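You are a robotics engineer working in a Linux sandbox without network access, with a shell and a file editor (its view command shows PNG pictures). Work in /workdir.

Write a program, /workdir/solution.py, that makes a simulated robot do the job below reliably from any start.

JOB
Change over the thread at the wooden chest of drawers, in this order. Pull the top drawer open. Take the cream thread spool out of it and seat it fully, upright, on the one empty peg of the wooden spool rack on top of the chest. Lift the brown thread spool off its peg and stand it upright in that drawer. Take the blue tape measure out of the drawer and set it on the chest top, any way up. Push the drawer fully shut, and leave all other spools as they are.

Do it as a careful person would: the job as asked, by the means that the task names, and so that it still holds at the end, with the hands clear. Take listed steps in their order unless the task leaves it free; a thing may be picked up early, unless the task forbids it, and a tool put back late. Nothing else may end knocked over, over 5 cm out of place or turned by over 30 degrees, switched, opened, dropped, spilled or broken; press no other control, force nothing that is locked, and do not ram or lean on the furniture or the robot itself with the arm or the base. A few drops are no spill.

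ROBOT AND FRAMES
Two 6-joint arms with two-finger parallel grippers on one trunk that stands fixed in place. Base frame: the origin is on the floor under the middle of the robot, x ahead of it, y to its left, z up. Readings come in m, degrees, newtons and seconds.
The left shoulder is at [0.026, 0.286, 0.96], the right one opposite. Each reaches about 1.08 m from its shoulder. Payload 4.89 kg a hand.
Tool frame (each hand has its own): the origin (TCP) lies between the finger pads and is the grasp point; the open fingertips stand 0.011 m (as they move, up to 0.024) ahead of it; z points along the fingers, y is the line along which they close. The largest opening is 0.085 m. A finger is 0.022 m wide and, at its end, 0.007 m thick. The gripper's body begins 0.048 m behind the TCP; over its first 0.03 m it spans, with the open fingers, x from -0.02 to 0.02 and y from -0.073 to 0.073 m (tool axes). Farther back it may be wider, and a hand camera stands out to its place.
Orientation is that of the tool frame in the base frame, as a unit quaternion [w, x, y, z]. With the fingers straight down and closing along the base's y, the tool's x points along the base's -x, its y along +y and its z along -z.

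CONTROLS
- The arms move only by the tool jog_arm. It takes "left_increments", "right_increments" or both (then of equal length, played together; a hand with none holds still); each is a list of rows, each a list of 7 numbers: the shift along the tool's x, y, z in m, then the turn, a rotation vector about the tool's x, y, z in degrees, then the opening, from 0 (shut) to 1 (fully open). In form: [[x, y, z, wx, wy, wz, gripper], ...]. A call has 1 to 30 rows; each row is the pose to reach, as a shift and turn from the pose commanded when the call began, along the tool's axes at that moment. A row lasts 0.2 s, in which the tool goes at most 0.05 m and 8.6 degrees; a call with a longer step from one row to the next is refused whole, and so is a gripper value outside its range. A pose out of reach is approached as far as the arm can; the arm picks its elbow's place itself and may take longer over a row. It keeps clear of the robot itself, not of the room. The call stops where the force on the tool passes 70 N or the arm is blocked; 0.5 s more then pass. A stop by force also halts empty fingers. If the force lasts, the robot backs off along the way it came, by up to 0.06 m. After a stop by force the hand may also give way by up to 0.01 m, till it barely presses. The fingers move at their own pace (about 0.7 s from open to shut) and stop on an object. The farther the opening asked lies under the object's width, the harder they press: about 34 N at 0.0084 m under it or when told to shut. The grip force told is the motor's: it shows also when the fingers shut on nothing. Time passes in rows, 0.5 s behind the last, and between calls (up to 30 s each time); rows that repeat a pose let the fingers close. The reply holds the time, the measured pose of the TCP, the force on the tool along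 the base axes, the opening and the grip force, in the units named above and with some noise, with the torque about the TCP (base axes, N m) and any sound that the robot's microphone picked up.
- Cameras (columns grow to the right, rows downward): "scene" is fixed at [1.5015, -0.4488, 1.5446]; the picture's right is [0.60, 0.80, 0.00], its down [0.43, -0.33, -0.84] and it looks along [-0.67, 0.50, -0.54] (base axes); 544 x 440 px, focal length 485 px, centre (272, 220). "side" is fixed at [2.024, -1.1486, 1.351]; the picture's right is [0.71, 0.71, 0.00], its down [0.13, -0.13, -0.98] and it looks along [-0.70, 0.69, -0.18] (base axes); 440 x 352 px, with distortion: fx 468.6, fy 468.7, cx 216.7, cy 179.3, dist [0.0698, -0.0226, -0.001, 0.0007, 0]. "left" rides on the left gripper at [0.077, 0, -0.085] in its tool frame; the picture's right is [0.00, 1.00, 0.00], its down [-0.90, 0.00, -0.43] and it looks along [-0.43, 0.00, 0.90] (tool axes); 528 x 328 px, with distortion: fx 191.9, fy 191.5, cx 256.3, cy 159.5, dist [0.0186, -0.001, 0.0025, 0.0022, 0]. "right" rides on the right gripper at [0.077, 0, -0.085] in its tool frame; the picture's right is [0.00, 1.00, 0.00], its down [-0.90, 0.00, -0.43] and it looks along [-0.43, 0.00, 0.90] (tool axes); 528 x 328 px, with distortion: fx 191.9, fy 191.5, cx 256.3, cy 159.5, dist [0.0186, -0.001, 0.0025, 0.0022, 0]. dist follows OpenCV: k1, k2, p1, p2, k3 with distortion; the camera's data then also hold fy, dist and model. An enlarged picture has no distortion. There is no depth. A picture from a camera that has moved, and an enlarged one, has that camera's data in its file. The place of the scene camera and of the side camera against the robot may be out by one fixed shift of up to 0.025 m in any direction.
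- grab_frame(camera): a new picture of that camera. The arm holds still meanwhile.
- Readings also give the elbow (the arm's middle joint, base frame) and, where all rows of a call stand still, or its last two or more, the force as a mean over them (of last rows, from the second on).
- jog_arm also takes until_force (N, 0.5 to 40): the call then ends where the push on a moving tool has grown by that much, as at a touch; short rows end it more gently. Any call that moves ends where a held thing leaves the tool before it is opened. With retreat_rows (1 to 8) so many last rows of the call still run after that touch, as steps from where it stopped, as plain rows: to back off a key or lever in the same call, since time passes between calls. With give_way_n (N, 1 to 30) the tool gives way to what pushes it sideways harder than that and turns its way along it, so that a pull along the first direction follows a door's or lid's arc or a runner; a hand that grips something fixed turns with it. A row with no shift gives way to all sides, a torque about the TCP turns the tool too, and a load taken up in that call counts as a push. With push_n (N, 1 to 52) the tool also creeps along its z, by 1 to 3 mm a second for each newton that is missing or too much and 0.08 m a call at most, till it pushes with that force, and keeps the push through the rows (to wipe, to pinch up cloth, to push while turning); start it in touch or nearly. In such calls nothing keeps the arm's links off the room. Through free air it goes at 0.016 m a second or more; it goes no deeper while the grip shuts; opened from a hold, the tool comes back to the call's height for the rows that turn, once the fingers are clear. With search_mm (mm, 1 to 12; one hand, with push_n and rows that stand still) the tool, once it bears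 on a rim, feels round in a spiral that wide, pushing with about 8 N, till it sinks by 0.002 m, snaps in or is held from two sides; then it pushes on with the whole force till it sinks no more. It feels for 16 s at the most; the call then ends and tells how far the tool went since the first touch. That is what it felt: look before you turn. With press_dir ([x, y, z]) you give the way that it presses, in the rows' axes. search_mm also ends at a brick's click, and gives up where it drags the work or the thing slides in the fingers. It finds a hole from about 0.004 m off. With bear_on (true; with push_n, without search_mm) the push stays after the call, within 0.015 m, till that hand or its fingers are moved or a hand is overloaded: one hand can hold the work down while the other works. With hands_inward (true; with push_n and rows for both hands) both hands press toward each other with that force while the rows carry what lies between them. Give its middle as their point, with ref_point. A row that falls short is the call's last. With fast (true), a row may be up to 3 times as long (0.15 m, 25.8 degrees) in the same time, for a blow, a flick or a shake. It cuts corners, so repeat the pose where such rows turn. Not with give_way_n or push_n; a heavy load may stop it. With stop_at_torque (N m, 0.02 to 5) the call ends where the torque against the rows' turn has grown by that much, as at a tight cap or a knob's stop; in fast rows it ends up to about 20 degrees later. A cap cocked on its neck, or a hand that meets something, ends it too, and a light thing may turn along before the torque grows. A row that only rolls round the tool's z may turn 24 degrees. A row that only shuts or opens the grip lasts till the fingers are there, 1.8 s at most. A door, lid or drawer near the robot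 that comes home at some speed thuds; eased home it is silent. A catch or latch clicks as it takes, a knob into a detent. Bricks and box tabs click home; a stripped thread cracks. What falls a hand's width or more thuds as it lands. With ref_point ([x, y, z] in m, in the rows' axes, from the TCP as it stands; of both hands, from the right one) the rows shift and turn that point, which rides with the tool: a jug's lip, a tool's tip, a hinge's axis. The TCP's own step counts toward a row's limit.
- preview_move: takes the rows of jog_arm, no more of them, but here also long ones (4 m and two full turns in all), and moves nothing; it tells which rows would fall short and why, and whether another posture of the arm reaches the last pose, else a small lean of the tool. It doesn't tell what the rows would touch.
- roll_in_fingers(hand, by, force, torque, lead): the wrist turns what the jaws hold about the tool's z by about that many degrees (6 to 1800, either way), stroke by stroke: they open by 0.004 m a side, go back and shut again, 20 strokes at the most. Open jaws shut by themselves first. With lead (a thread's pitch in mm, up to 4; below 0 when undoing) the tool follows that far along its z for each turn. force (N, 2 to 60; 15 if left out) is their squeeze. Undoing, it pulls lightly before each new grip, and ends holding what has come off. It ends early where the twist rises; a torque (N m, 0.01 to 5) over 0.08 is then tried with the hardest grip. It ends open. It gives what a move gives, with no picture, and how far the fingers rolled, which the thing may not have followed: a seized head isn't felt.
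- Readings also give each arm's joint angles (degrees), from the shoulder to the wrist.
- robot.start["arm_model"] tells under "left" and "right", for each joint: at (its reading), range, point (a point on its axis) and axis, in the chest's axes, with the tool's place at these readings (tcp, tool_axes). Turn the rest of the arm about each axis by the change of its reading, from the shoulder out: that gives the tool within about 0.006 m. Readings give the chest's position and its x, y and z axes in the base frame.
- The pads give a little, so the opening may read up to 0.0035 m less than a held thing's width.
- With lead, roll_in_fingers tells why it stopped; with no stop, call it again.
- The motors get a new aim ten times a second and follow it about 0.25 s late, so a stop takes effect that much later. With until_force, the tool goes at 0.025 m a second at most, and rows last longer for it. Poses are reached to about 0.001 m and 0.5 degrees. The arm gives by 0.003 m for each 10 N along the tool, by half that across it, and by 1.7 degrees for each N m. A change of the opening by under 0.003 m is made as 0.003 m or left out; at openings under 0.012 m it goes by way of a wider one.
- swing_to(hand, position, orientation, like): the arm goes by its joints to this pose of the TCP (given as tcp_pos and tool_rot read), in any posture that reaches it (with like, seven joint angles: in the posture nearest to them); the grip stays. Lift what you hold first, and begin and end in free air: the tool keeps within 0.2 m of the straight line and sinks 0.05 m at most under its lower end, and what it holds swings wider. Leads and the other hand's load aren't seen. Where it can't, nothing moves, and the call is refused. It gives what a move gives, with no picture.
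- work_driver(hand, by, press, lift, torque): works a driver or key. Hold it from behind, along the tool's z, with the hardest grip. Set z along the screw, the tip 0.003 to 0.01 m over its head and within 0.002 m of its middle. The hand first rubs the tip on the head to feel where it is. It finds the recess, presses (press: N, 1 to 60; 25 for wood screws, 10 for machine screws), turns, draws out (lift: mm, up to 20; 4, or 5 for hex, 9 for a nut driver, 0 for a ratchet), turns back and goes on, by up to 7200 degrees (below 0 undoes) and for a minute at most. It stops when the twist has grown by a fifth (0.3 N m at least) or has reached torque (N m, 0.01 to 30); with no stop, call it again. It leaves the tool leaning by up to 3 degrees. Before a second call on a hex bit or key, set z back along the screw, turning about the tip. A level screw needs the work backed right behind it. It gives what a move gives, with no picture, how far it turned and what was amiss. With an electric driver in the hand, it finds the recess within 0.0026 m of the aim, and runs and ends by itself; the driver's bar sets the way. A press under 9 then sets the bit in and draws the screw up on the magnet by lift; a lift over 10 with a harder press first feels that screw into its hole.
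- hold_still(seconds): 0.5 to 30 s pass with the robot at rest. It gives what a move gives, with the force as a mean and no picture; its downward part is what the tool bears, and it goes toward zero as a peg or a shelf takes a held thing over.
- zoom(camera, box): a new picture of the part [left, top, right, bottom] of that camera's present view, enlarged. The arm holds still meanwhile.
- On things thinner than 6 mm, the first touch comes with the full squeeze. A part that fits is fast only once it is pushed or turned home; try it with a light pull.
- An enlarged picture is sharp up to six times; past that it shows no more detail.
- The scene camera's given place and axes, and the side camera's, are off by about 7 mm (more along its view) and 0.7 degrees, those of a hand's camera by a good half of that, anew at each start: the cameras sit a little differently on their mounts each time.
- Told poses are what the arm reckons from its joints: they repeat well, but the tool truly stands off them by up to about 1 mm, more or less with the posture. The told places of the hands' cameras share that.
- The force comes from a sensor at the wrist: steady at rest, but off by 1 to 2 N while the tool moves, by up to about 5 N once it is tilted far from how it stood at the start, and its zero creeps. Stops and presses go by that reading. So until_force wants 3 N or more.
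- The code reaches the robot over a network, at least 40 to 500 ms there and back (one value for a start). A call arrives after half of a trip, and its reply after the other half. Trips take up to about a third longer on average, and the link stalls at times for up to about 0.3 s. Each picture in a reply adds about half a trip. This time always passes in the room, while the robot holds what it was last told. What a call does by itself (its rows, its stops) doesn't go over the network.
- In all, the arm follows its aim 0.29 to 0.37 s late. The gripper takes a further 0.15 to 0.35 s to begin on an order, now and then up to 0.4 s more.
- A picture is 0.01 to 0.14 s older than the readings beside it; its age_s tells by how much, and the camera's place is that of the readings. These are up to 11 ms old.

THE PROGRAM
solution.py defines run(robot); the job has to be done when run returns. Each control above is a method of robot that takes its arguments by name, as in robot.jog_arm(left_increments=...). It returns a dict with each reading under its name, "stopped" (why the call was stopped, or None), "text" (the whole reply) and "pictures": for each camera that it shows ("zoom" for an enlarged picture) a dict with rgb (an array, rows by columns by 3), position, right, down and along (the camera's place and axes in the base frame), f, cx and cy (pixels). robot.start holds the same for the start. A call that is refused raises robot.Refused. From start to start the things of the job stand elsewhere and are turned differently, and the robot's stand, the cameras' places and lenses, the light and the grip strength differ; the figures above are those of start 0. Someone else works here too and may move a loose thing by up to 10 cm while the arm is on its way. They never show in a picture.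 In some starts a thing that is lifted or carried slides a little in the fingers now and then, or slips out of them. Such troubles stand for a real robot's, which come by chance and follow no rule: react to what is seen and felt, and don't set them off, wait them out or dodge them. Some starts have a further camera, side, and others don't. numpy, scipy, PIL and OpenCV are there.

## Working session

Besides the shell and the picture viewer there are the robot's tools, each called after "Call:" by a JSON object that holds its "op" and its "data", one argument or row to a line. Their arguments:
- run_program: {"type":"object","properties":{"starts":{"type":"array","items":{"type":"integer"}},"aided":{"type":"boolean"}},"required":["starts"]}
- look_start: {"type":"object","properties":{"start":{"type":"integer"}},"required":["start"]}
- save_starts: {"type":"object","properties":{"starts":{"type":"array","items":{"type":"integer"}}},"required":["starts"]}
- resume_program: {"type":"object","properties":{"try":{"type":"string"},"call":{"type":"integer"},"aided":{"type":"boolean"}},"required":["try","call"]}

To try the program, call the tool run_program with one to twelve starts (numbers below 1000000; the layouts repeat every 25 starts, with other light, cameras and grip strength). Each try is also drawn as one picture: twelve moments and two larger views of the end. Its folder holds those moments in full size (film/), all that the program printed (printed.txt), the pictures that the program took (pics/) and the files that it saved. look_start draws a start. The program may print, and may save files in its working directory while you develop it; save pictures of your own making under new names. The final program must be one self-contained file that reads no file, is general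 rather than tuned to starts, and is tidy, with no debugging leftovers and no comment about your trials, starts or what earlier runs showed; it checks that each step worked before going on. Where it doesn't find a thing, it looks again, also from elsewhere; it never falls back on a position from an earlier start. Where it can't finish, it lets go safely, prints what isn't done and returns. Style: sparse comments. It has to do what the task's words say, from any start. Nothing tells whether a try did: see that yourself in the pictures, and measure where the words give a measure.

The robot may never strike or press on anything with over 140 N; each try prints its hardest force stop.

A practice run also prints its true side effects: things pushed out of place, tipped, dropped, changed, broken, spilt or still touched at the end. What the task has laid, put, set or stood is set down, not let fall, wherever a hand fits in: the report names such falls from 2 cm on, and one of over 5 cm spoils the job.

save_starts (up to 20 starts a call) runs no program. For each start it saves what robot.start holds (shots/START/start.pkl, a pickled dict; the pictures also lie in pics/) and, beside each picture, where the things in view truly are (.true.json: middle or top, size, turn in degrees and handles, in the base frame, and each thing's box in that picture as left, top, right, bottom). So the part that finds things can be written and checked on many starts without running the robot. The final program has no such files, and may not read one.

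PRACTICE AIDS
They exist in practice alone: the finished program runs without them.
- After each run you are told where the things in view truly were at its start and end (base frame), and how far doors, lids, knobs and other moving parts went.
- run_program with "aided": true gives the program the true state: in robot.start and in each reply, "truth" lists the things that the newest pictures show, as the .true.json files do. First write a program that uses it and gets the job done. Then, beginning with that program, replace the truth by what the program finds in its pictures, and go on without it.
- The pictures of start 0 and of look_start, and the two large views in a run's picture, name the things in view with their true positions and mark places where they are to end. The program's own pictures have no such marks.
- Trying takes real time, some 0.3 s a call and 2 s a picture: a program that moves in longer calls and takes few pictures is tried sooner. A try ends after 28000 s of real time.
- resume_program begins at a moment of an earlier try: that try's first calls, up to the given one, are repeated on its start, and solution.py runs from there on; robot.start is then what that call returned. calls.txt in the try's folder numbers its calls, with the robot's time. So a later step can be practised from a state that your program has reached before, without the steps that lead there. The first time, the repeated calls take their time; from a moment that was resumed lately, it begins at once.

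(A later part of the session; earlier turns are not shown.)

```bash
cd /workdir && cat src/e_things.py
```

```text
def attitudes(headings, leans):
    return np.array([tool_axes(heading, math.radians(lean)) for heading in headings for lean in leans])


class Thing:
    """A loose thing: the middle of its foot, its length, width and height, and its turn unless it stands round."""

    def __init__(self, foot, size=SPOOL_SIZE, yaw=None, colour=None):
        self.foot, self.size, self.yaw, self.colour = np.array(foot, float), np.array(size), yaw, colour
        self.middle, self.top = self.foot + UP * size[2] / 2, self.foot + UP * size[2]
        self.lying, self.flat = yaw is not None and colour is not None, size[2] < size[1]
        self.length, self.axes = max(size), rotm(UP * (yaw or 0))

    def same(self, other, within=0.015):
        return other is not None and np.linalg.norm(self.foot - other.foot) < within

    def is_reel(self):
        return self.length < (SPOOL_H + REEL_H) / 2

    def turn_from(self, other):
        period = math.pi / (2 if self.size[:2].min() > SPOOL_H else 1)
        return 0.0 if self.yaw is None else (self.yaw - other.yaw + period / 2) % period - period / 2

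    def turned(self, turn):
        return Thing(self.foot, self.size, self.yaw + turn, self.colour)

    def turned_like(self, other):
        return self.turned(math.pi * (math.cos(self.yaw - other.yaw) < 0))

    def halfway_to(self, other):
        yaw = self.yaw and self.yaw + other.turn_from(self) / 2
        return Thing((self.foot + other.foot) / 2, self.size, yaw, self.colour)

    def holds(self):
        """Grips that keep it the same way up, each with the attitudes of the hand that take it so."""
        if self.yaw is None:
            turns, ways = np.radians(np.arange(0, 360, 5)), [(0.013, 0.005, 0, 0), (0.007, 0.012, 0, 1.5)]
        elif self.lying:
            # The pads find no hold between a reel's flanges.
            skews = (0, 15, 165) if self.is_reel() else (0, 15, 60, 75, 90, 105, 120, 165)
            turns = np.array([self.yaw])
            ways = [(0.0145, 0.0165, skew + half, 0) for skew in skews for half in (0, 180)]
        elif self.flat:
            turns, ways = self.yaw + HALF_TURNS, [(0.0145, 0.0165, skew, 0) for skew in (0, 90)]
        else:
            turns, ways = self.yaw + HALF_TURNS, [(0.028, 0, 0, 0), (0.033, 0.004, 90, 0)]
            ways += [(0.018, ahead, skew, 130 * ahead) for ahead in (0.008, 0.018) for skew in (0, -15, 15)]
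        grips = [Grip(self, lean, *way) for way in ways for lean in LEANS[::1 if self.yaw is None else 2]]
        return [(grip, grip.attitudes(turns + grip.twist)) for grip in grips]

    def raising_holds(self, yaws=None):
        """Grips on a spool lying at these turns that stand it up with a quarter turn of the hand."""
        raised, yaws = upright(self.foot, self.length, self.colour), np.array([self.yaw]) if yaws is None else yaws
        return [(Grip(raised, way * lean, 0.02, 0.0175), attitudes(yaws + way * math.pi / 2, [way * (lean - 90)]))
                for lean in range(35, 70, 5) for way in (1, -1) if way * lean in LEANS]

    def laying_holds(self):
        """Grips on a spool that stands on its head that lay it down with a quarter turn of the hand."""
        laid, turns = on_its_side(self.foot, self.length, 0.0, self.colour), np.radians(np.arange(0, 360, 10))
        return [(Grip(laid, way * (90 - lean), 0.0145, 0.0165, way * 90), attitudes(turns, [-way * lean]))
                for lean in range(35, 70, 5) for way in (1, -1) if -way * lean in LEANS]

    def core(self):
        """The centres, in its own axes, and the radius of balls that fill it."""
        radius = self.size.min() / 2
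        spans = [np.linspace(-1, 1, 3) * (s / 2 - radius) for s in self.size]
        return np.unique(np.round(list(itertools.product(*spans)), 4), axis=0), 1.2 * radius

    def hide_in(self, views):
        centres, radius = self.core()
        for view in views:
            view.hide(self.middle + centres @ self.axes.T, np.full(len(centres), radius + 0.002))

    def add_to(self, solids):
        if self.yaw is None:
            solids.post(self.foot, self.size[0] / 2, self.size[2])
        else:
            solids.box(self.middle, self.size / 2, self.yaw)


def upright(foot, height, colour):
    return Thing(foot, (*SPOOL_SIZE[:2], height), colour=colour)


def on_its_side(foot, length, yaw, colour):
    return Thing(foot, (2 * SPOOL_R, length, 2 * SPOOL_R), yaw, colour)


class Grip:
    """How a thing sits in a leaning hand: held so far under its top and ahead of the TCP, and turned by the skew."""

    def __init__(self, thing, lean, depth, ahead, skew=0, cost=0.0):
        self.thing, self.lean = thing, lean
        # The pads square a thing up as they close on it.
        self.skew, self.twist = math.radians(90 * round(skew / 90)), math.radians(skew - 90 * round(skew / 90))
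        across = np.abs(self.attitudes(np.array([self.twist]))[0, :2, 1]) + 1e-6
        self.width = min(thing.size[:2] @ across, *((thing.size[:2] + 0.03 * across[::-1]) / across))
        self.cost = cost + 0.04 * abs(lean - 12) + 1.5 * abs(math.sin(2 * self.twist)) + 60 * self.width
        self.opening = min(self.width + (0.0095 if self.width < 0.03 else 0.015), FULL_GAP)
        rot, (centres, radius) = self.attitudes(np.zeros(1))[0], thing.core()
        self.middle = np.array([0, 0, ahead]) - rot[2] * (thing.size[2] / 2 - depth)
        self.balls = np.c_[self.middle + centres @ rot, np.full(len(centres), radius)]

    def attitudes(self, yaws):
        return attitudes(yaws + self.skew, [self.lean])

    def tcp(self, middle, rot):
        return np.asarray(middle) - rot @ self.middle

    def standing(self, foot, rot):
        return self.tcp(foot + UP * self.thing.size[2] / 2, rot)

    def left_at(self, foot, rot):
        yaw = None if self.thing.yaw is None else math.atan2(rot[0, 1], -rot[1, 1]) - self.skew
        return Thing(foot, self.thing.size, yaw, self.thing.colour)


def side_colour(views, top):
    """The colour of a spool's thread as a share of the white of its end; None if no view shows its side."""
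    samples = []
    for view in views:
        sight = view.origin - top
        toward, slope = unit(sight * (1, 1, 0)), sight[2] / max(np.hypot(*sight[:2]), 1e-6)
        across = np.cross(UP, toward)
        depths = np.arange(0.004, 0.0125, 0.001) * slope
        depths = depths[(depths > 0.006) & (depths < 0.034)]
        pts = np.array([top + toward * (SPOOL_R - 0.002) + across * d - UP * depth
                        for depth in depths for d in (-0.004, 0, 0.004)])
        if len(pts) and view.sees(np.r_[pts, [top]], 3).all():
            white = view.sample(top + 0.009 * np.array([across, -across, toward, -toward])).mean(0)
            samples.extend((view.sample(pts) / np.maximum(white, 1))[view.shows(pts)])
    return np.median(samples, 0) if samples else None


def unlike(colour, wanted, hue_weight=1.0):
    """How far colours are from the wanted one; the shade counts less than the hue."""
    if colour is None:
        return math.inf
    d = np.log(np.add(colour, 0.05)) - np.log(np.add(wanted, 0.05))
    shade = d.mean(-1)
    return np.hypot(hue_weight * np.linalg.norm(d - shade[..., None], axis=-1), 0.5 * shade)


def find_spools(views, level):
    """The upright spools and reels on a level, each with the height that the crossing of its views gives."""
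    groups = []
    for view in views:
        for point in find_discs(view, level.raised((SPOOL_H + REEL_H) / 2)):
            group = next((g for g in groups if np.linalg.norm(g[0][0] - point) < 0.018), None)
            if group is None:
                groups.append(group := [])
            group.append((point, unit(point - view.origin)))
    spools = []
    for group in groups:
        squares = [np.eye(3) - np.outer(ray, ray) for _, ray in group] + [np.outer(UP, UP) * 1e-3]
        points = [point for point, _ in group] + [group[0][0]]
        top = np.linalg.solve(sum(squares), sum(s @ p for s, p in zip(squares, points)))
        spools.append(upright([*top[:2], level.z], top[2] - level.z, side_colour(views, top)))
    return [spool for spool in spools if unlike(spool.colour, WHITE) > 0.12]


def polish(cost, x, reach):
    simplex = x + np.r_[np.zeros((1, 3)), np.diag([1, 1, 30]) * reach]
    return minimize(cost, x, method="Nelder-Mead", options={"initial_simplex": simplex, "maxfev": 60}).x


def thread_map(view, colour, on_wood):
    """How unlike this thread each pixel is; thread that resembles the wood under it is told by its hue."""
    rgb = cv2.GaussianBlur(view.rgb.astype(np.float32), (0, 0), 0.8) / view.tint
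    white = np.percentile(rgb[view.clear > 0, 0], 75) / 0.8
    unlikeness = unlike(rgb / white, colour, 3.0 if on_wood and unlike(WOOD, colour) < 0.15 else 1.0)
    return np.where(view.clear > 0, np.minimum(unlikeness, 0.6), math.nan).astype(np.float32)


def thread_outline(view, middles, yaw, length, reach):
    """Points just inside and just outside the two sides and the two rims of the thread of spools that lie here."""
    axis = np.array([-math.sin(yaw), math.cos(yaw), 0])
    side = unit(np.cross(axis, view.origin - middles))
    steps, half = np.linspace(-1, 1, 7)[:, None, None], THREAD_LENGTH[length] / 2
    line = steps * axis * (half - 0.0035)
    arc = THREAD_R * (np.cos(0.8 * steps) * np.cross(side, axis) + np.sin(0.8 * steps) * side)
    return middles + np.array([[line + s * side * (THREAD_R + d) for s in (-1, 1)]
                               + [arc + s * axis * (half + d) for s in (-1, 1)] for d in (-reach, reach)])


def find_lying(views, level, colour, length):
    """The spool of this colour that lies on its side on a level, or None."""
    maps = [(view, thread_map(view, colour, level.z > RIM_Z)) for view in views]
    spots = level.raised(SPOOL_R, 0.01).points(0.004)
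    spots = spots[np.argsort(np.fmin.reduce([view.sample_seen(spots, image) for view, image in maps]))[:2000]]

    def edges(middles, yaw, reach):
        inner, outer = np.concatenate([view.sample_seen(thread_outline(view, middles, yaw, length, reach), image)
                                       for view, image in maps], 2)
        contrast = np.tanh(3 * (outer - inner) / (outer + inner + 0.1))
        return np.nansum(contrast, 1) / np.maximum(np.isfinite(contrast).sum(1), 7)

    def fine_edges(x):
        return edges(np.r_[x[:2], level.z + SPOOL_R], x[2], 0.0025)

    def cost(x):
        return np.exp(-2 * fine_edges(x)).sum()

    starts = [np.r_[spots[np.exp(-2 * edges(spots, yaw, 0.0035)).sum(0).argmin(), :2], yaw]
              for yaw in np.arange(16) * math.pi / 16]
    x = min((polish(cost, start, 0.003) for start in sorted(starts, key=cost)[:5]), key=cost)
    dbg("lyingfit", x, fine_edges(x).ravel())
    return on_its_side([*x[:2], level.z], length, x[2], colour) if fine_edges(x).min() > 0.2 else None


def fit_closely(view, spool):
    """A lying spool, fitted to the sharp edges of its thread in a close view."""
    light = np.log(cv2.GaussianBlur(view.rgb.astype(np.float32), (0, 0), 1.2) + 12)

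    def cost(reach, x):
        outline = thread_outline(view, np.r_[x[:2], spool.middle[2]], x[2], spool.length, reach)
        inner, outer = view.sample(outline, light)
        return -np.sqrt(np.linalg.norm(outer - inner, axis=-1)).sum()

    rough, fine = functools.partial(cost, 0.0015), functools.partial(cost, 0.0006)
    starts = [np.r_[spool.foot[:2], spool.yaw + turn] for turn in (-0.15, 0, 0.15)]
    x = min((polish(fine, polish(rough, start, 0.0015), 0.0006) for start in starts), key=fine)
    return on_its_side([*x[:2], spool.foot[2]], spool.length, x[2], spool.colour)


def thread_grain(view, spool):
    """The fine mottling of a spool's thread, unrolled about its axis and weighted, and the weights."""
    turn, modes = np.linspace(0, 2 * math.pi, 208, endpoint=False), ("nearest", "wrap")
    start, axis = spool.axes[:, 0], spool.axes[:, 1] if spool.lying else UP
    outward = np.outer(np.cos(turn), start) + np.outer(np.sin(turn), np.cross(axis, start))
    pts = spool.middle + THREAD_R * outward + np.linspace(-0.02, 0.02, 101)[:, None, None] * axis
    rgb = view.sample(pts, cv2.GaussianBlur(view.rgb.astype(np.float32), (0, 0), 0.7)) / 255
    facing = dot(unit(view.origin - pts), outward)
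    shown = (facing > 0.25) & view.shows(pts)
    if shown.any():
        shown = minimum_filter(shown & (unlike(rgb, np.median(rgb[shown], 0)) < 0.25), 5, mode=modes)

    def blur(values, sigma):
        total, share = (gaussian_filter(a, sigma, mode=modes) for a in (values * shown, 1.0 * shown))
        return total / (share + 1e-6)

    light = blur(np.log(rgb.sum(2) + 0.04), 0.6)
    grain = (light - blur(light, 2)) * shown
    for way in (0, 1):
        grain -= shown * grain.sum(way, keepdims=True) / (shown.sum(way, keepdims=True) + 1e-6)
    weights = shown * facing / (1 + blur(grain ** 2, 3) / 0.004 ** 2)
    return np.array([np.clip(grain, -0.03, 0.03) * weights, weights])


def likeness(grain, other):
    """How well two grains agree at each turn, in multiples of what chance gives."""
    def correlation(a, b):
        return np.fft.irfft2(np.fft.rfft2(a) * np.fft.rfft2(b).conj(), a.shape)[np.arange(-4, 5)]

    grain, other = (values / (weights + 0.3 * weights.max() + 1e-9) for values, weights in (grain, other))
    scatter = np.abs(correlation(grain ** 2, other ** 2))
    return np.max(correlation(grain, other) / np.sqrt(scatter + 0.001 * scatter.max() + 1e-30), 0) / 3.2


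def bore_evidence(view, reel):
    """How plainly a view shows a bore in the end of a lying reel that is taken for its top."""
    across, axis, _ = reel.axes.T
    end, span = reel.middle + axis * reel.length / 2, np.linspace(-0.007, 0.007, 15)
    light = view.sample(end + span[:, None, None] * across + span[:, None] * UP)[..., 1]
    return 45 * max(dot(unit(view.origin - end), axis) - 0.15, 0) * (0.55 - light.min() / np.median(light))


def top_evidence(sightings, grain):
    """How plainly views show that a spool's top is the end that it is taken to be.

    A reel has a bore in its top alone. A spool's ends are alike, but its grain matches the given one only one way up.
    """
    if sightings[0][1].is_reel():
        return sum(bore_evidence(view, reel) - bore_evidence(view, reel.turned(math.pi)) for view, reel in sightings)
    seen = [thread_grain(view, spool) for view, spool in sightings]
    as_taken, other_way = (sum(likeness(own[:, ::way, ::way], grain) for own in seen).max() for way in (1, -1))
    return (as_taken - other_way) / math.sqrt(len(seen))


def tape_case(flat):
    """Points on the tape measure's case, round above and squarer below, and its size."""
    turn = np.arange(16) * math.pi / 8
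    circle = np.c_[np.cos(turn), np.sin(turn)]
    corners = [(s * 0.0205, -0.018) + circle[8:] * 0.016 for s in (-1, 1)]
    layers = [(np.concatenate([circle * 0.034, *corners]), 0.015), (circle * 0.024, 0.018)]
    pts = np.concatenate([np.insert(profile, 1, s * side, 1) for profile, side in layers for s in (-1, 1)])
    order = [0, 2, 1] if flat else [0, 1, 2]
    size = np.array(TAPE_SIZE)[order]
    return pts[:, order] + UP * size[2] / 2, size


def dark_blue_patch(view, level):
    """The middle of the largest dark patch with blue in it that lies over a level."""
    rgb = cv2.GaussianBlur(view.rgb.astype(np.float32), (0, 0), 0.8)
    grid = level.grid(0.01)
    shown = view.shows(grid)
    if shown.sum() < 20:
        return None
    blue = (rgb[..., 2] > 1.15 * rgb[..., 0] + 5) & (rgb[..., 2] > 1.1 * rgb[..., 1])
    limit = 0.5 * np.percentile(view.sample(grid, rgb)[shown, 0], 60)
    dark = (rgb[..., 0] < np.minimum(limit, 1.45 * rgb[..., 1] + 5)) | blue
    n = max(int(0.008 * view.focal[0] / max(view.origin[2] - level.z, 0.1)), 3)
    dark = cv2.morphologyEx(dark.astype(np.uint8) * view.clear, cv2.MORPH_OPEN, np.ones((n, n)))
    best = (0.0007, None)
    for contour in cv2.findContours(dark, cv2.RETR_EXTERNAL, cv2.CHAIN_APPROX_NONE)[0]:
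        flat = view.hit(contour[:, 0], level.middle + UP * TAPE_SIZE[2] / 2)
        inside = cv2.drawContours(np.zeros_like(dark), [contour], 0, 1, -1) > 0
        area = cv2.contourArea(flat[:, :2].astype(np.float32))
        if best[0] < area < 0.01 and level.covers(flat.mean(0)) and blue[inside].mean() > 0.02:
            best = (area, flat.mean(0))
    return best[1]


def outline_contrast(view, light, pts, step):
    """How much darker it is just inside the outline of these points than just outside."""
    hull = cv2.convexHull(view.project(pts).astype(np.float32))[:, 0]
    ring = np.r_[hull, hull[:1]]
    along = np.r_[0, np.cumsum(np.linalg.norm(np.diff(ring, axis=0), axis=1))]
    px = np.column_stack([np.interp(np.linspace(0, along[-1], 61), along, axis) for axis in ring.T])
    middles, outward = (px[1:] + px[:-1]) / 2, unit(np.diff(px, axis=0))[:, ::-1] * (step, -step)
    outer, inner = (cv2.remap(light, (middles + s * outward)[None].astype(np.float32), None, cv2.INTER_LINEAR,
                              borderValue=math.nan)[0] for s in (1, -1))
    contrast = np.clip(outer - inner, -0.2, 0.5)
    return np.nansum(contrast) / max(np.isfinite(contrast).sum(), 42)


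def find_tape(views, level, postures=(False, True)):
    """The tape measure, on its edge or flat, from the fit of its case to the edges in the views."""
    patches = [(view, dark_blue_patch(view, level)) for view in views]
    patches = [(view, middle) for view, middle in patches if middle is not None]
    if not patches:
        return None
    guess = np.median([middle for _, middle in patches], 0)

    def cost(blur, shape):
        layers = []
        for view, _ in patches:
            sigma = max(blur * view.focal[0] / np.linalg.norm(view.origin - guess), 0.6)
            light = cv2.GaussianBlur(np.log(view.rgb[..., 0].astype(np.float32) + 12), (0, 0), sigma)
            layers.append((view, np.where(view.clear > 0, light, np.float32(math.nan)), 1.5 * sigma))
        return lambda x: -np.mean([outline_contrast(view, light, Frame(*x).at(shape + UP * level.z), step)
                                   for view, light, step in layers])

    fits = []
    for flat in postures:
        shape, size = tape_case(flat)
        rough, fine = cost(0.003, shape), cost(0.001, shape)
        places = guess[:2] + np.array(list(itertools.product(np.arange(-3, 4) * 0.007, repeat=2)))
        starts = [min(((*place, yaw) for place in places), key=rough)
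                  for yaw in np.arange(0, math.pi * (1 + flat), math.pi / (4 if flat else 12))]
        for start in sorted(starts, key=rough)[:5]:
            x = polish(fine, polish(rough, start, 0.004), 0.0015)
            fits.append((-fine(x), Thing([*x[:2], level.z], size, x[2])))
    contrast, tape = max(fits, key=lambda fit: fit[0])
    dbg("tapefit", [round(fit[0], 2) for fit in fits], tape)
    return tape if contrast > 0.2 else None


def find_again(view, thing, reach):
    """The thing as a close view shows it; None if it is not about there."""
    if thing.yaw is None:
        tops = find_discs(view, Area(thing.top, 0.03))
        return next(filter(thing.same, (upright(top - UP * thing.length, thing.length, thing.colour)
                                        for top in tops)), None)
    near = Area(thing.foot, reach)
    now = find_lying([view], near, thing.colour, thing.length) if thing.lying else find_tape([view], near, [thing.flat])
    return now and now.turned_like(thing)


def wood_tint(views, top):
    """The camera's colour cast, from how it shows the chest's top."""
    pts = top.points(0.02)
    return np.median(np.concatenate([view.sample(pts)[view.shows(pts)] for view in views]), 0) / WOOD / 255


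def bare_spots(views, top):
    """Points of the chest's top, each with the radius of bare wood round it."""
    step = 0.005
    grid = top.grid(step)
    votes = np.zeros(grid.shape[:2])
    for view in views:
        log = view.sample(grid, np.log(cv2.GaussianBlur(view.rgb.astype(np.float32), (0, 0), 1.0) + 12))
        shown = view.shows(grid)
        if shown.any():
            d = log - np.median(log[shown], 0)
            bare = (np.abs(d[..., 0] - d[..., 1]) < 0.14) & (np.abs(d[..., 1] - d[..., 2]) < 0.2) & (d[..., 1] > -0.5)
            votes += shown * np.where(bare, 1, -1)
    free = cv2.medianBlur((votes > 0).astype(np.uint8), 3)
    room = cv2.distanceTransform(np.pad(free, 1), cv2.DIST_L2, 5)[1:-1, 1:-1] * step - step
    return grid[::2, ::2].reshape(-1, 3), room[::2, ::2].ravel()


def knob_offset(view, chest, knob):
    """How far along the front the metal knob lies from where it is expected; None if none is there."""
    span = np.arange(-0.04, 0.0401, 0.001)
    across, upward = np.meshgrid(span, span)
    rising = unit(np.cross(chest.axes[:, 0], knob - view.origin))
    grid = knob + across[..., None] * chest.axes[:, 0] + upward[..., None] * rising
    warmth, shown = view.sample(grid, warmth_and_light(view.rgb))[..., 0], view.shows(grid)
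    metal = (warmth < np.median(warmth[shown]) - 0.15) & shown & (np.hypot(across, upward) < 0.03)
    return across[metal].mean() if 300 < metal.sum() < 1600 else None
```

```bash
cd /workdir && sed -n 1,380p src/g_job.py
```

```text
def merit(room):
    """Rises with the room to spare, steeply where there is little."""
    return np.where(room > 0.001, -0.04 / (np.abs(room) + 0.001), -np.inf)


def spread(arm, spots, bonus):
    """A goal: a few of the best spots, well apart and near the arm, with a bonus for each spot and heading."""
    kept = []
    for i in np.argsort(8 * np.linalg.norm(spots - arm.kin.foot, axis=1) - bonus):
        if len(kept) < 14 and all(np.linalg.norm(spots[i] - spots[k]) > 0.05 for k in kept):
            kept.append(i)
    return spots[kept], np.tile(bonus[kept, None], 24)


def halo(point, radius):
    return point + radius * np.array(list(itertools.product((-1, 1), repeat=3)))


def rise_over(feet):
    return np.where(feet[..., 2:] < RIM_Z, 0.125, 0.078) * UP


def gather(things, solids):
    for thing in things:
        thing.add_to(solids)
    return solids


class Room:
    """What is known of the chest and the things at it."""

    def __init__(self):
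        self.chest = self.rack = self.free_peg = self.brown_peg = None
        self.out = 0.0
        self.racked, self.loose, self.reels = {}, {FLOOR_Z: [], TOP_Z: []}, []

    def peg(self, index):
        return self.rack.at(PEGS[index] + UP * RACK_Z)

    def knob(self, side, out):
        return self.chest.at(side * KNOB_U, KNOB_V - out, KNOB_Z)

    def top(self):
        return self.chest.area(TOP_HALF, TOP_Z)

    def drawer(self, back=INSIDE_V[1]):
        front, back = INSIDE_V[0] - self.out, back - self.out
        return self.chest.area((INSIDE_U, (back - front) / 2), FLOOR_Z, v=(front + back) / 2)

    def open_part(self):
        return self.drawer(self.out - TOP_HALF[1])

    def in_sight(self, eyes, points, margin=0.012):
        """Whether the drawer's walls and the chest's top leave these points in sight."""
        def crosses(area):
            sight = eyes - points
            return area.covers(points + sight * (area.z - points[..., 2:]) / sight[..., 2:])

        rim = self.drawer().raised(RIM_Z - FLOOR_Z, -margin)
        slot = self.open_part().raised(TOP_Z - BOARD - FLOOR_Z, (1, -margin))
        return (points[..., 2] > RIM_Z) | crosses(rim) & crosses(slot) & ~crosses(self.top().raised(0, margin))

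    def furniture(self, out):
        solids, (half_u, half_v), both = Solids(), TOP_HALF, np.array([-1, 1])

        def block(*spans):
            low, high = np.sort(spans).T
            solids.box(self.chest.at((low + high) / 2), (high - low) / 2, self.chest.yaw)

        solids.box(*BEAM)
        solids.post(np.zeros(3), 0.05, 2.0)
        block(both * half_u, both * half_v, (TOP_Z - BOARD, TOP_Z if self.racked else TOP_Z + 0.17))
        block(both * half_u, (FRONT_V, half_v), (0, 0.735))
        block(both * half_u, (INSIDE_V[1] - out, half_v), (0, TOP_Z - BOARD))
        block(both * FRONT_U, (FRONT_V - out, INSIDE_V[0] - WALL - out), (0.735, TOP_Z - BOARD))
        block(both * INSIDE_U, (FRONT_V - out, INSIDE_V[0] - out), (0.735, RIM_Z))
        block(both * INSIDE_U, (FRONT_V - out, 0), (0.735, FLOOR_Z))
        for side in both:
            block((side * INSIDE_U, side * (INSIDE_U + WALL)), (FRONT_V - out, 0), (0.735, RIM_Z))
            block((side * INSIDE_U, side * half_u), (FRONT_V, half_v), (0, TOP_Z - BOARD))
        # Keep out of where a wall may be behind, low furniture ahead, and tall things at the end away from the rack.
        block(both * 3, (half_v + 0.13, 1), (0, 3))
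        block(both * 3, (-3, -0.72), (0, 0.8))
        if self.rack:
            far = -np.sign(self.chest.local(self.rack.origin)[0])
            block((far * 0.1, far * half_u), (-0.1, half_v), (TOP_Z, TOP_Z + 0.16))
            block((far * 0.48, far * 2), (-0.08, 1), (0, 1.33))
            solids.box(self.rack.at(0, 0, TOP_Z), (*RACK_HALF, RACK_Z - TOP_Z), self.rack.yaw)
            for peg in set(range(len(PEGS))) - set(self.racked):
                solids.post(self.peg(peg), 0.003, PEG_H)
        return solids

    def solids(self, but=None):
        solids = self.furniture(self.out)
        for side in (-1, 1):
            solids.post(self.knob(side, self.out) - UP * KNOB_WIDTH / 2, KNOB_WIDTH / 2, KNOB_WIDTH)
        things = itertools.chain(self.racked.values(), *self.loose.values())
        return gather((thing for thing in things if not thing.same(but)), solids)

    def note(self, thing):
        self.loose[FLOOR_Z if thing.foot[2] < RIM_Z else TOP_Z].append(thing)

    def forget(self, thing):
        self.racked = {peg: other for peg, other in self.racked.items() if not other.same(thing)}
        self.loose = {z: [other for other in things if not other.same(thing)] for z, things in self.loose.items()}


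class Scout(Room):
    """Finds things with the cameras."""

    def __init__(self, robot):
        super().__init__()
        self.link = Link(robot)
        self.arms = left, right = [Arm(self.link, name) for name in ("left", "right")]
        left.other, right.other = right, left
        self.arm = self.grain = None
        self.fresh, self.looked, self.overviews = {}, [], []

    def use(self, arm):
        if self.arm not in (None, arm):
            self.arm.travel(*self.arm.home, self.solids())
        self.arm = arm

    def use_nearest(self, point):
        if self.arm is None or not len(self.arm.load):
            self.use(min(self.arms, key=lambda arm: np.linalg.norm((arm.kin.foot - point)[:2])))

    def look_at(self, points):
        """An enlarged view; of the drawer, only what shows through its opening counts."""
        view = self.arm.look(points)
        if points[:, 2].mean() < RIM_Z:
            px = np.mgrid[:view.size[0]:4, :view.size[1]:4].T + 1.5
            inside = self.in_sight(view.origin, view.hit(px, UP * FLOOR_Z), 0.003)
            view.clear &= cv2.resize(inside.astype(np.uint8), view.size.tolist())
        return view

    def look_over(self, area, points):
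        """Enlarged views of the points in the two halves of an area."""
        return [self.look_at(points[side * area.frame.local(points)[:, 0] > -0.07]) for side in (-1, 1)]

    def vantage(self, eye_area, points, visited, weights=None, variety=1.0):
        """Goes to the place in this area that shows most of these points and differs from the earlier ones."""
        arm, eyes = self.arm, eye_area.points(max(eye_area.half.min() / 1.2, 0.07))
        rot = attitudes(self.chest.yaw + np.radians(np.arange(0, 360, 22.5)), (5, 20, 35, 50, 65))
        in_sight = np.repeat(self.in_sight(eyes[:, None], points, 0.003), len(rot), 0)
        eyes, rot = np.repeat(eyes, len(rot), 0), np.tile(rot, (len(eyes), 1, 1))
        pos, axes = eyes - rot @ arm.mount[0], rot @ arm.mount[1]
        x, y, depth = np.moveaxis((points - eyes[:, None]) @ axes, -1, 0)
        shown = in_sight & (np.abs(x) < 1.25 * depth) & (y > -0.75 * depth) & (y < 0.18 * depth)
        score = 8 * np.average(shown, 1, weights) - 0.6 * arm.effort(pos, rot)
        for earlier, share in ((visited, 1), (self.looked, 0.5)):
            score += share * np.min([np.minimum(10 * np.linalg.norm(eyes - eye, axis=1), 2)
                                     + variety * np.minimum(np.linalg.norm(rotv(rot @ attitude.T), axis=1), variety)
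                                     for eye, attitude in earlier] or [0], 0)
        solids = self.solids()
        keep = np.argsort(-score - 100 * (arm.kin.solve(pos, rot)[2] > 0.15))[:600]
        score = score[keep] + 0.5 * merit(arm.clearance(pos[keep], rot[keep], solids, FULL_GAP, arm.load) - 0.01)
        if not np.isfinite(score.max()):
            raise OutOfReach("there is no place to look from")
        best = keep[score.argmax()]
        dbg("vantage", arm.name, self.chest.local(eyes[best]), score.max())
        visited.append((eyes[best], rot[best]))
        self.looked.append(visited[-1])
        if not len(arm.load):
            arm.fingers(FULL_GAP)
        arm.travel(pos[best], rot[best], solids)

    def glimpse_chest(self):
        """The chest and its rack, to within a few centimetres, from the fixed camera."""
        view = self.link.picture("scene")
        for arm in self.arms:
            view.hide(arm.parked[0], arm.parked[1] + 0.015)
        places = search_chest(view)
        rack = fit_rack(find_discs(view, places[0][1].area(TOP_HALF + 0.3, RACK_Z + SPOOL_H)), places[0][1].yaw)

        def bears_rack(chest):
            return rack and chest.area(TOP_HALF, 0).covers(rack.origin) and abs(math.sin(rack.yaw - chest.yaw)) < 0.05

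        return max(places, key=lambda place: place[0] * (3 if bears_rack(place[1]) else 1))[1], rack

    def find_chest(self):
        """Finds the chest roughly with the fixed camera, then exactly with a hand's."""
        self.use(None)
        self.chest, self.rack, self.racked = *self.glimpse_chest(), {}
        dbg("rough", self.chest, self.rack)
        self.use_nearest((self.rack or self.chest).origin)
        points = self.top().points(0.1)
        if self.rack:
            points = np.r_[points, self.rack.area(RACK_HALF, RACK_Z).points(0.05)]
        self.vantage(self.chest.area((0.55, 0.2), TOP_Z + 0.5, v=-0.2), points, [])
        view = self.arm.look()
        self.chest = search_chest(view, self.chest)[0][1]
        ends = self.top().raised(RACK_Z + SPOOL_H - TOP_Z)
        tops = np.concatenate([find_discs(half, ends) for half in self.look_over(ends, ends.points(0.1))])
        self.rack = fit_rack(tops, self.chest.yaw)
        dbg("overview", self.chest, self.rack)
        if self.rack is None:
            raise Trouble("the spool rack was not found")
        self.racked = {peg: Thing(self.peg(peg)) for peg in range(len(PEGS))}
        closer = self.survey_rack()
        self.overviews = [self.arm.corrected(view)]
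        self.chest = search_chest(self.overviews[0], self.chest)[0][1]
        self.chest, (ends_agree, sides_agree) = fit_chest(self.chest, self.overviews + closer, 0.024)
        dbg("chest", self.chest, ends_agree, sides_agree)
        if ends_agree < 0.25 or sides_agree < 0.55:
            raise Trouble("the chest's top was not made out")

    def find_pegs(self):
        self.survey_rack()
        empty = set(range(len(PEGS))) - set(self.racked)
        ranking = sorted((unlike(spool.colour, BROWN), peg) for peg, spool in self.racked.items())
        (best, brown), (second, _) = ranking[:2]
        dbg("pegs", empty, brown, best, second)
        if len(empty) != 1 or best > min(0.35, second - 0.04):
            raise Trouble("the rack does not show a brown spool and one empty peg")
        self.free_peg, self.brown_peg = empty.pop(), brown

    def survey_rack(self, spools=len(PEGS) - 1):
        """Looks at the rack from several sides, which also tells how the hand's camera sits on its mount."""
        arm, z, visited, views, close = self.arm, RACK_Z + SPOOL_H, [], [], []
        if "rack" in self.fresh and arm.eye_error is not None:
            return self.fresh["rack"]

        def refit(pictures, margin):
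            area = self.rack.area(np.add(RACK_HALF, margin), z)
            tops = np.concatenate([find_discs(view, area) for view in pictures])
            self.rack = fit_rack(tops, self.rack.yaw) or self.rack
            return tops, pegs_under(self.rack, tops)

        for _ in range(6):
            self.vantage(self.rack.area(0.25, RACK_Z + 0.3), self.rack.at(PEGS * 1.7 + UP * z), visited,
                         variety=2.5 if arm.eye_error is None else 1.0)
            views.append(arm.look())
            refit(views, 0.11)
            close.append(arm.look(self.rack.area(RACK_HALF, z - 0.01).points(1)))
            if arm.eye_error is None:
                arm.eye_error = calibrate(close, self.rack)
                dbg("calibrated", arm.name, arm.eye_error)
                views, close = ([arm.corrected(view) for view in pictures] for pictures in (views, close))
            if arm.eye_error is not None and len(close) > 1:
                tops, pegs = refit(close, 0.035)
                if len(set(pegs) - {-1}) >= spools:
                    break
        else:
            raise Trouble("the spool rack was not made out")
        arm.tint = wood_tint(views, self.top())
        middles = {peg: np.median(tops[pegs == peg], 0) for peg in set(pegs.tolist()) - {-1}}
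        self.racked = {peg: Thing(top - UP * SPOOL_H, colour=side_colour(close, top)) for peg, top in middles.items()}
        dbg("rack", self.rack, arm.tint, self.racked)
        self.fresh["rack"] = views
        return views

    def survey(self, level):
        """Looks over the drawer's floor or the chest's top, and notes what stands on it."""
        if level.z in self.fresh:
            return self.fresh[level.z]
        self.use_nearest(level.middle)
        self.survey_rack()
        points, views = np.concatenate([level.raised(rise, -0.015).points(0.04) for rise in (0, 0.06)]), []
        eyes = self.open_part().raised(0.4, (-0.03, -0.075)) if level.z == FLOOR_Z else level.raised(0.4, -0.03)
        times, first_rays, visited = np.zeros(len(points)), np.zeros_like(points), []
        while len(visited) < 4 and (np.mean(times < 1) > 0.01 or np.mean(times < 2) > 0.15):
            self.vantage(eyes, points, visited, 0.2 ** np.minimum(times, 2))
            views += self.look_over(level, points)
            rays = unit(points - views[-1].origin)
            anew = dot(rays, first_rays) < 0.98
            anew &= views[-1].shows(points) | views[-2].shows(points)
            first_rays[anew & (times == 0)] = rays[anew & (times == 0)]
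            times += anew
            dbg("hidden", np.mean(times < 1), np.mean(times < 2))
        for spool in self.racked.values():
            spool.hide_in(views)
        tape = find_tape(views, level)
        self.loose[level.z], self.fresh[level.z] = find_spools(views, level) + [tape] * bool(tape), views
        dbg("survey", self.loose[level.z])
        for thing in self.loose[level.z]:
            thing.hide_in(views)
        return views

    def search_spool(self, colour, height=SPOOL_H):
        """The spool or reel of this colour, standing or lying; reels that stand in their places are passed over."""
        for level in (self.drawer(), self.top()):
            views = self.survey(level)
            spools = [thing for thing in self.loose[level.z] if thing.yaw is None
                      and abs(thing.length - height) < 0.0065 and not any(map(thing.same, self.reels))]
            best = min(spools, default=None,
                       key=lambda spool: unlike(spool.colour, colour) + 15 * abs(spool.length - height))
            if best and unlike(best.colour, colour) < 0.36:
                return upright(best.foot, height, colour)
            lying = find_lying(views, level, colour, height)
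            if lying:
                self.note(lying)
                return lying
        raise Trouble("the spool was not found")

    def rack_grain(self):
        """The grain of the thread on the rack's spools, all the way round."""
        self.use_nearest(self.rack.origin)
        self.survey_rack()
        spools, grain = [spool for peg, spool in self.racked.items() if peg != self.free_peg], 0
        for u, v in ((-0.18, -0.1), (0, -0.25), (0.18, -0.1), (0.18, 0.1), (0, 0.25), (-0.18, 0.1)):
            eyes = self.rack.area(0.035, RACK_Z + 0.19, u, v)
            spools.sort(key=lambda spool: np.linalg.norm(spool.top - eyes.middle))
            with contextlib.suppress(OutOfReach):
                self.vantage(eyes, np.array([spool.middle for spool in spools[:5]]), [])
                for spool in sorted(spools[:5], key=lambda spool: unlike(spool.colour, WHITE))[:3]:
                    view = self.arm.look(halo(spool.middle, 0.022), shots=2)
                    for other in self.racked.values():
                        if np.linalg.norm(other.top - view.origin) < np.linalg.norm(spool.top - view.origin):
                            other.hide_in([view])
                    for top in find_discs(view, Area(spool.top, 0.012)):
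                        grain += thread_grain(view, Thing(top - UP * SPOOL_H))
        if np.ndim(grain) == 0:
            raise Trouble("the thread on the rack was not made out")
        return grain

    def is_reversed(self, spool):
        """Whether the end taken for a fallen spool's top is its foot."""
        if self.grain is None and not spool.is_reel():
            self.grain = self.rack_grain()
        self.use_nearest(spool.foot)
        self.survey_rack()
        points, visited, sightings, votes = halo(spool.middle, 0.022), [], [], 0
        while len(visited) < 5 and abs(votes) < 3:
            self.vantage(Area(spool.foot + UP * 0.24, 0.13), points, visited)
            view = self.arm.look(points, shots=4)
            seen = find_again(view, spool, 0.02)
            if spool.same(seen):
                sightings.append((view, fit_closely(view, seen) if seen.lying else seen))
                votes = top_evidence(sightings, self.grain)
            dbg("ends", spool, seen, votes)
        if not sightings:
            raise Trouble("it is no longer where it was")
        return votes < 0

    def search_tape(self):
        for level in (self.drawer(), self.top()):
            self.survey(level)
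            for thing in self.loose[level.z]:
                if thing.yaw is not None and not thing.lying:
                    return thing
        raise Trouble("the tape measure was not found")

    def see_again(self, thing):
        return find_again(self.look_at(halo(thing.middle, 0.05)), thing, 0.06)

    def check_around(self, foot):
        """Makes sure that nothing unknown has come to stand near this spot of the drawer."""
        view, near = self.look_at(halo(foot, 0.09)), Area(foot, 0.09)
        known = gather(self.loose[FLOOR_Z], Solids())
        for point in [spool.middle for spool in find_spools([view], near)] + [dark_blue_patch(view, near)]:
            if point is not None and known.distance(point[None]) > 0.015:
                dbg("unknown", point)
                raise Trouble("something in the drawer has been moved")


class Handler(Scout):
    """Takes things and sets them down. A goal is a method that tells spots, and a bonus for each spot and heading."""

    def __init__(self, robot):
        super().__init__(robot)
        self.held, self.way_back, self.fallen = None, None, False

    def headings(self, bonus):
        return self.chest.yaw + np.tile(np.linspace(0, 2 * math.pi, bonus.shape[1], endpoint=False), len(bonus))

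    def onto_peg(self, *_):
        """The empty peg; headings at which the fingers would hide the rack from the camera count less."""
        spot = self.peg(self.free_peg)
        bearing = math.atan2(*(self.rack.origin - spot)[1::-1])
        return spot[None], -3.0 * (np.cos(self.headings(np.zeros((1, 72))) - bearing) < -0.5)[None]

    def free_floor(self, arm, thing, area=None):
        need = thing.size[:2].max() / 2 + 0.024
        spots = (area or self.open_part().raised(0, -need - 0.007)).points(0.02)
        room = gather(self.loose[FLOOR_Z], Solids()).distance(spots + UP * 0.02, need + 0.032)
        return spread(arm, spots[room > need], 60 * room[room > need])
```

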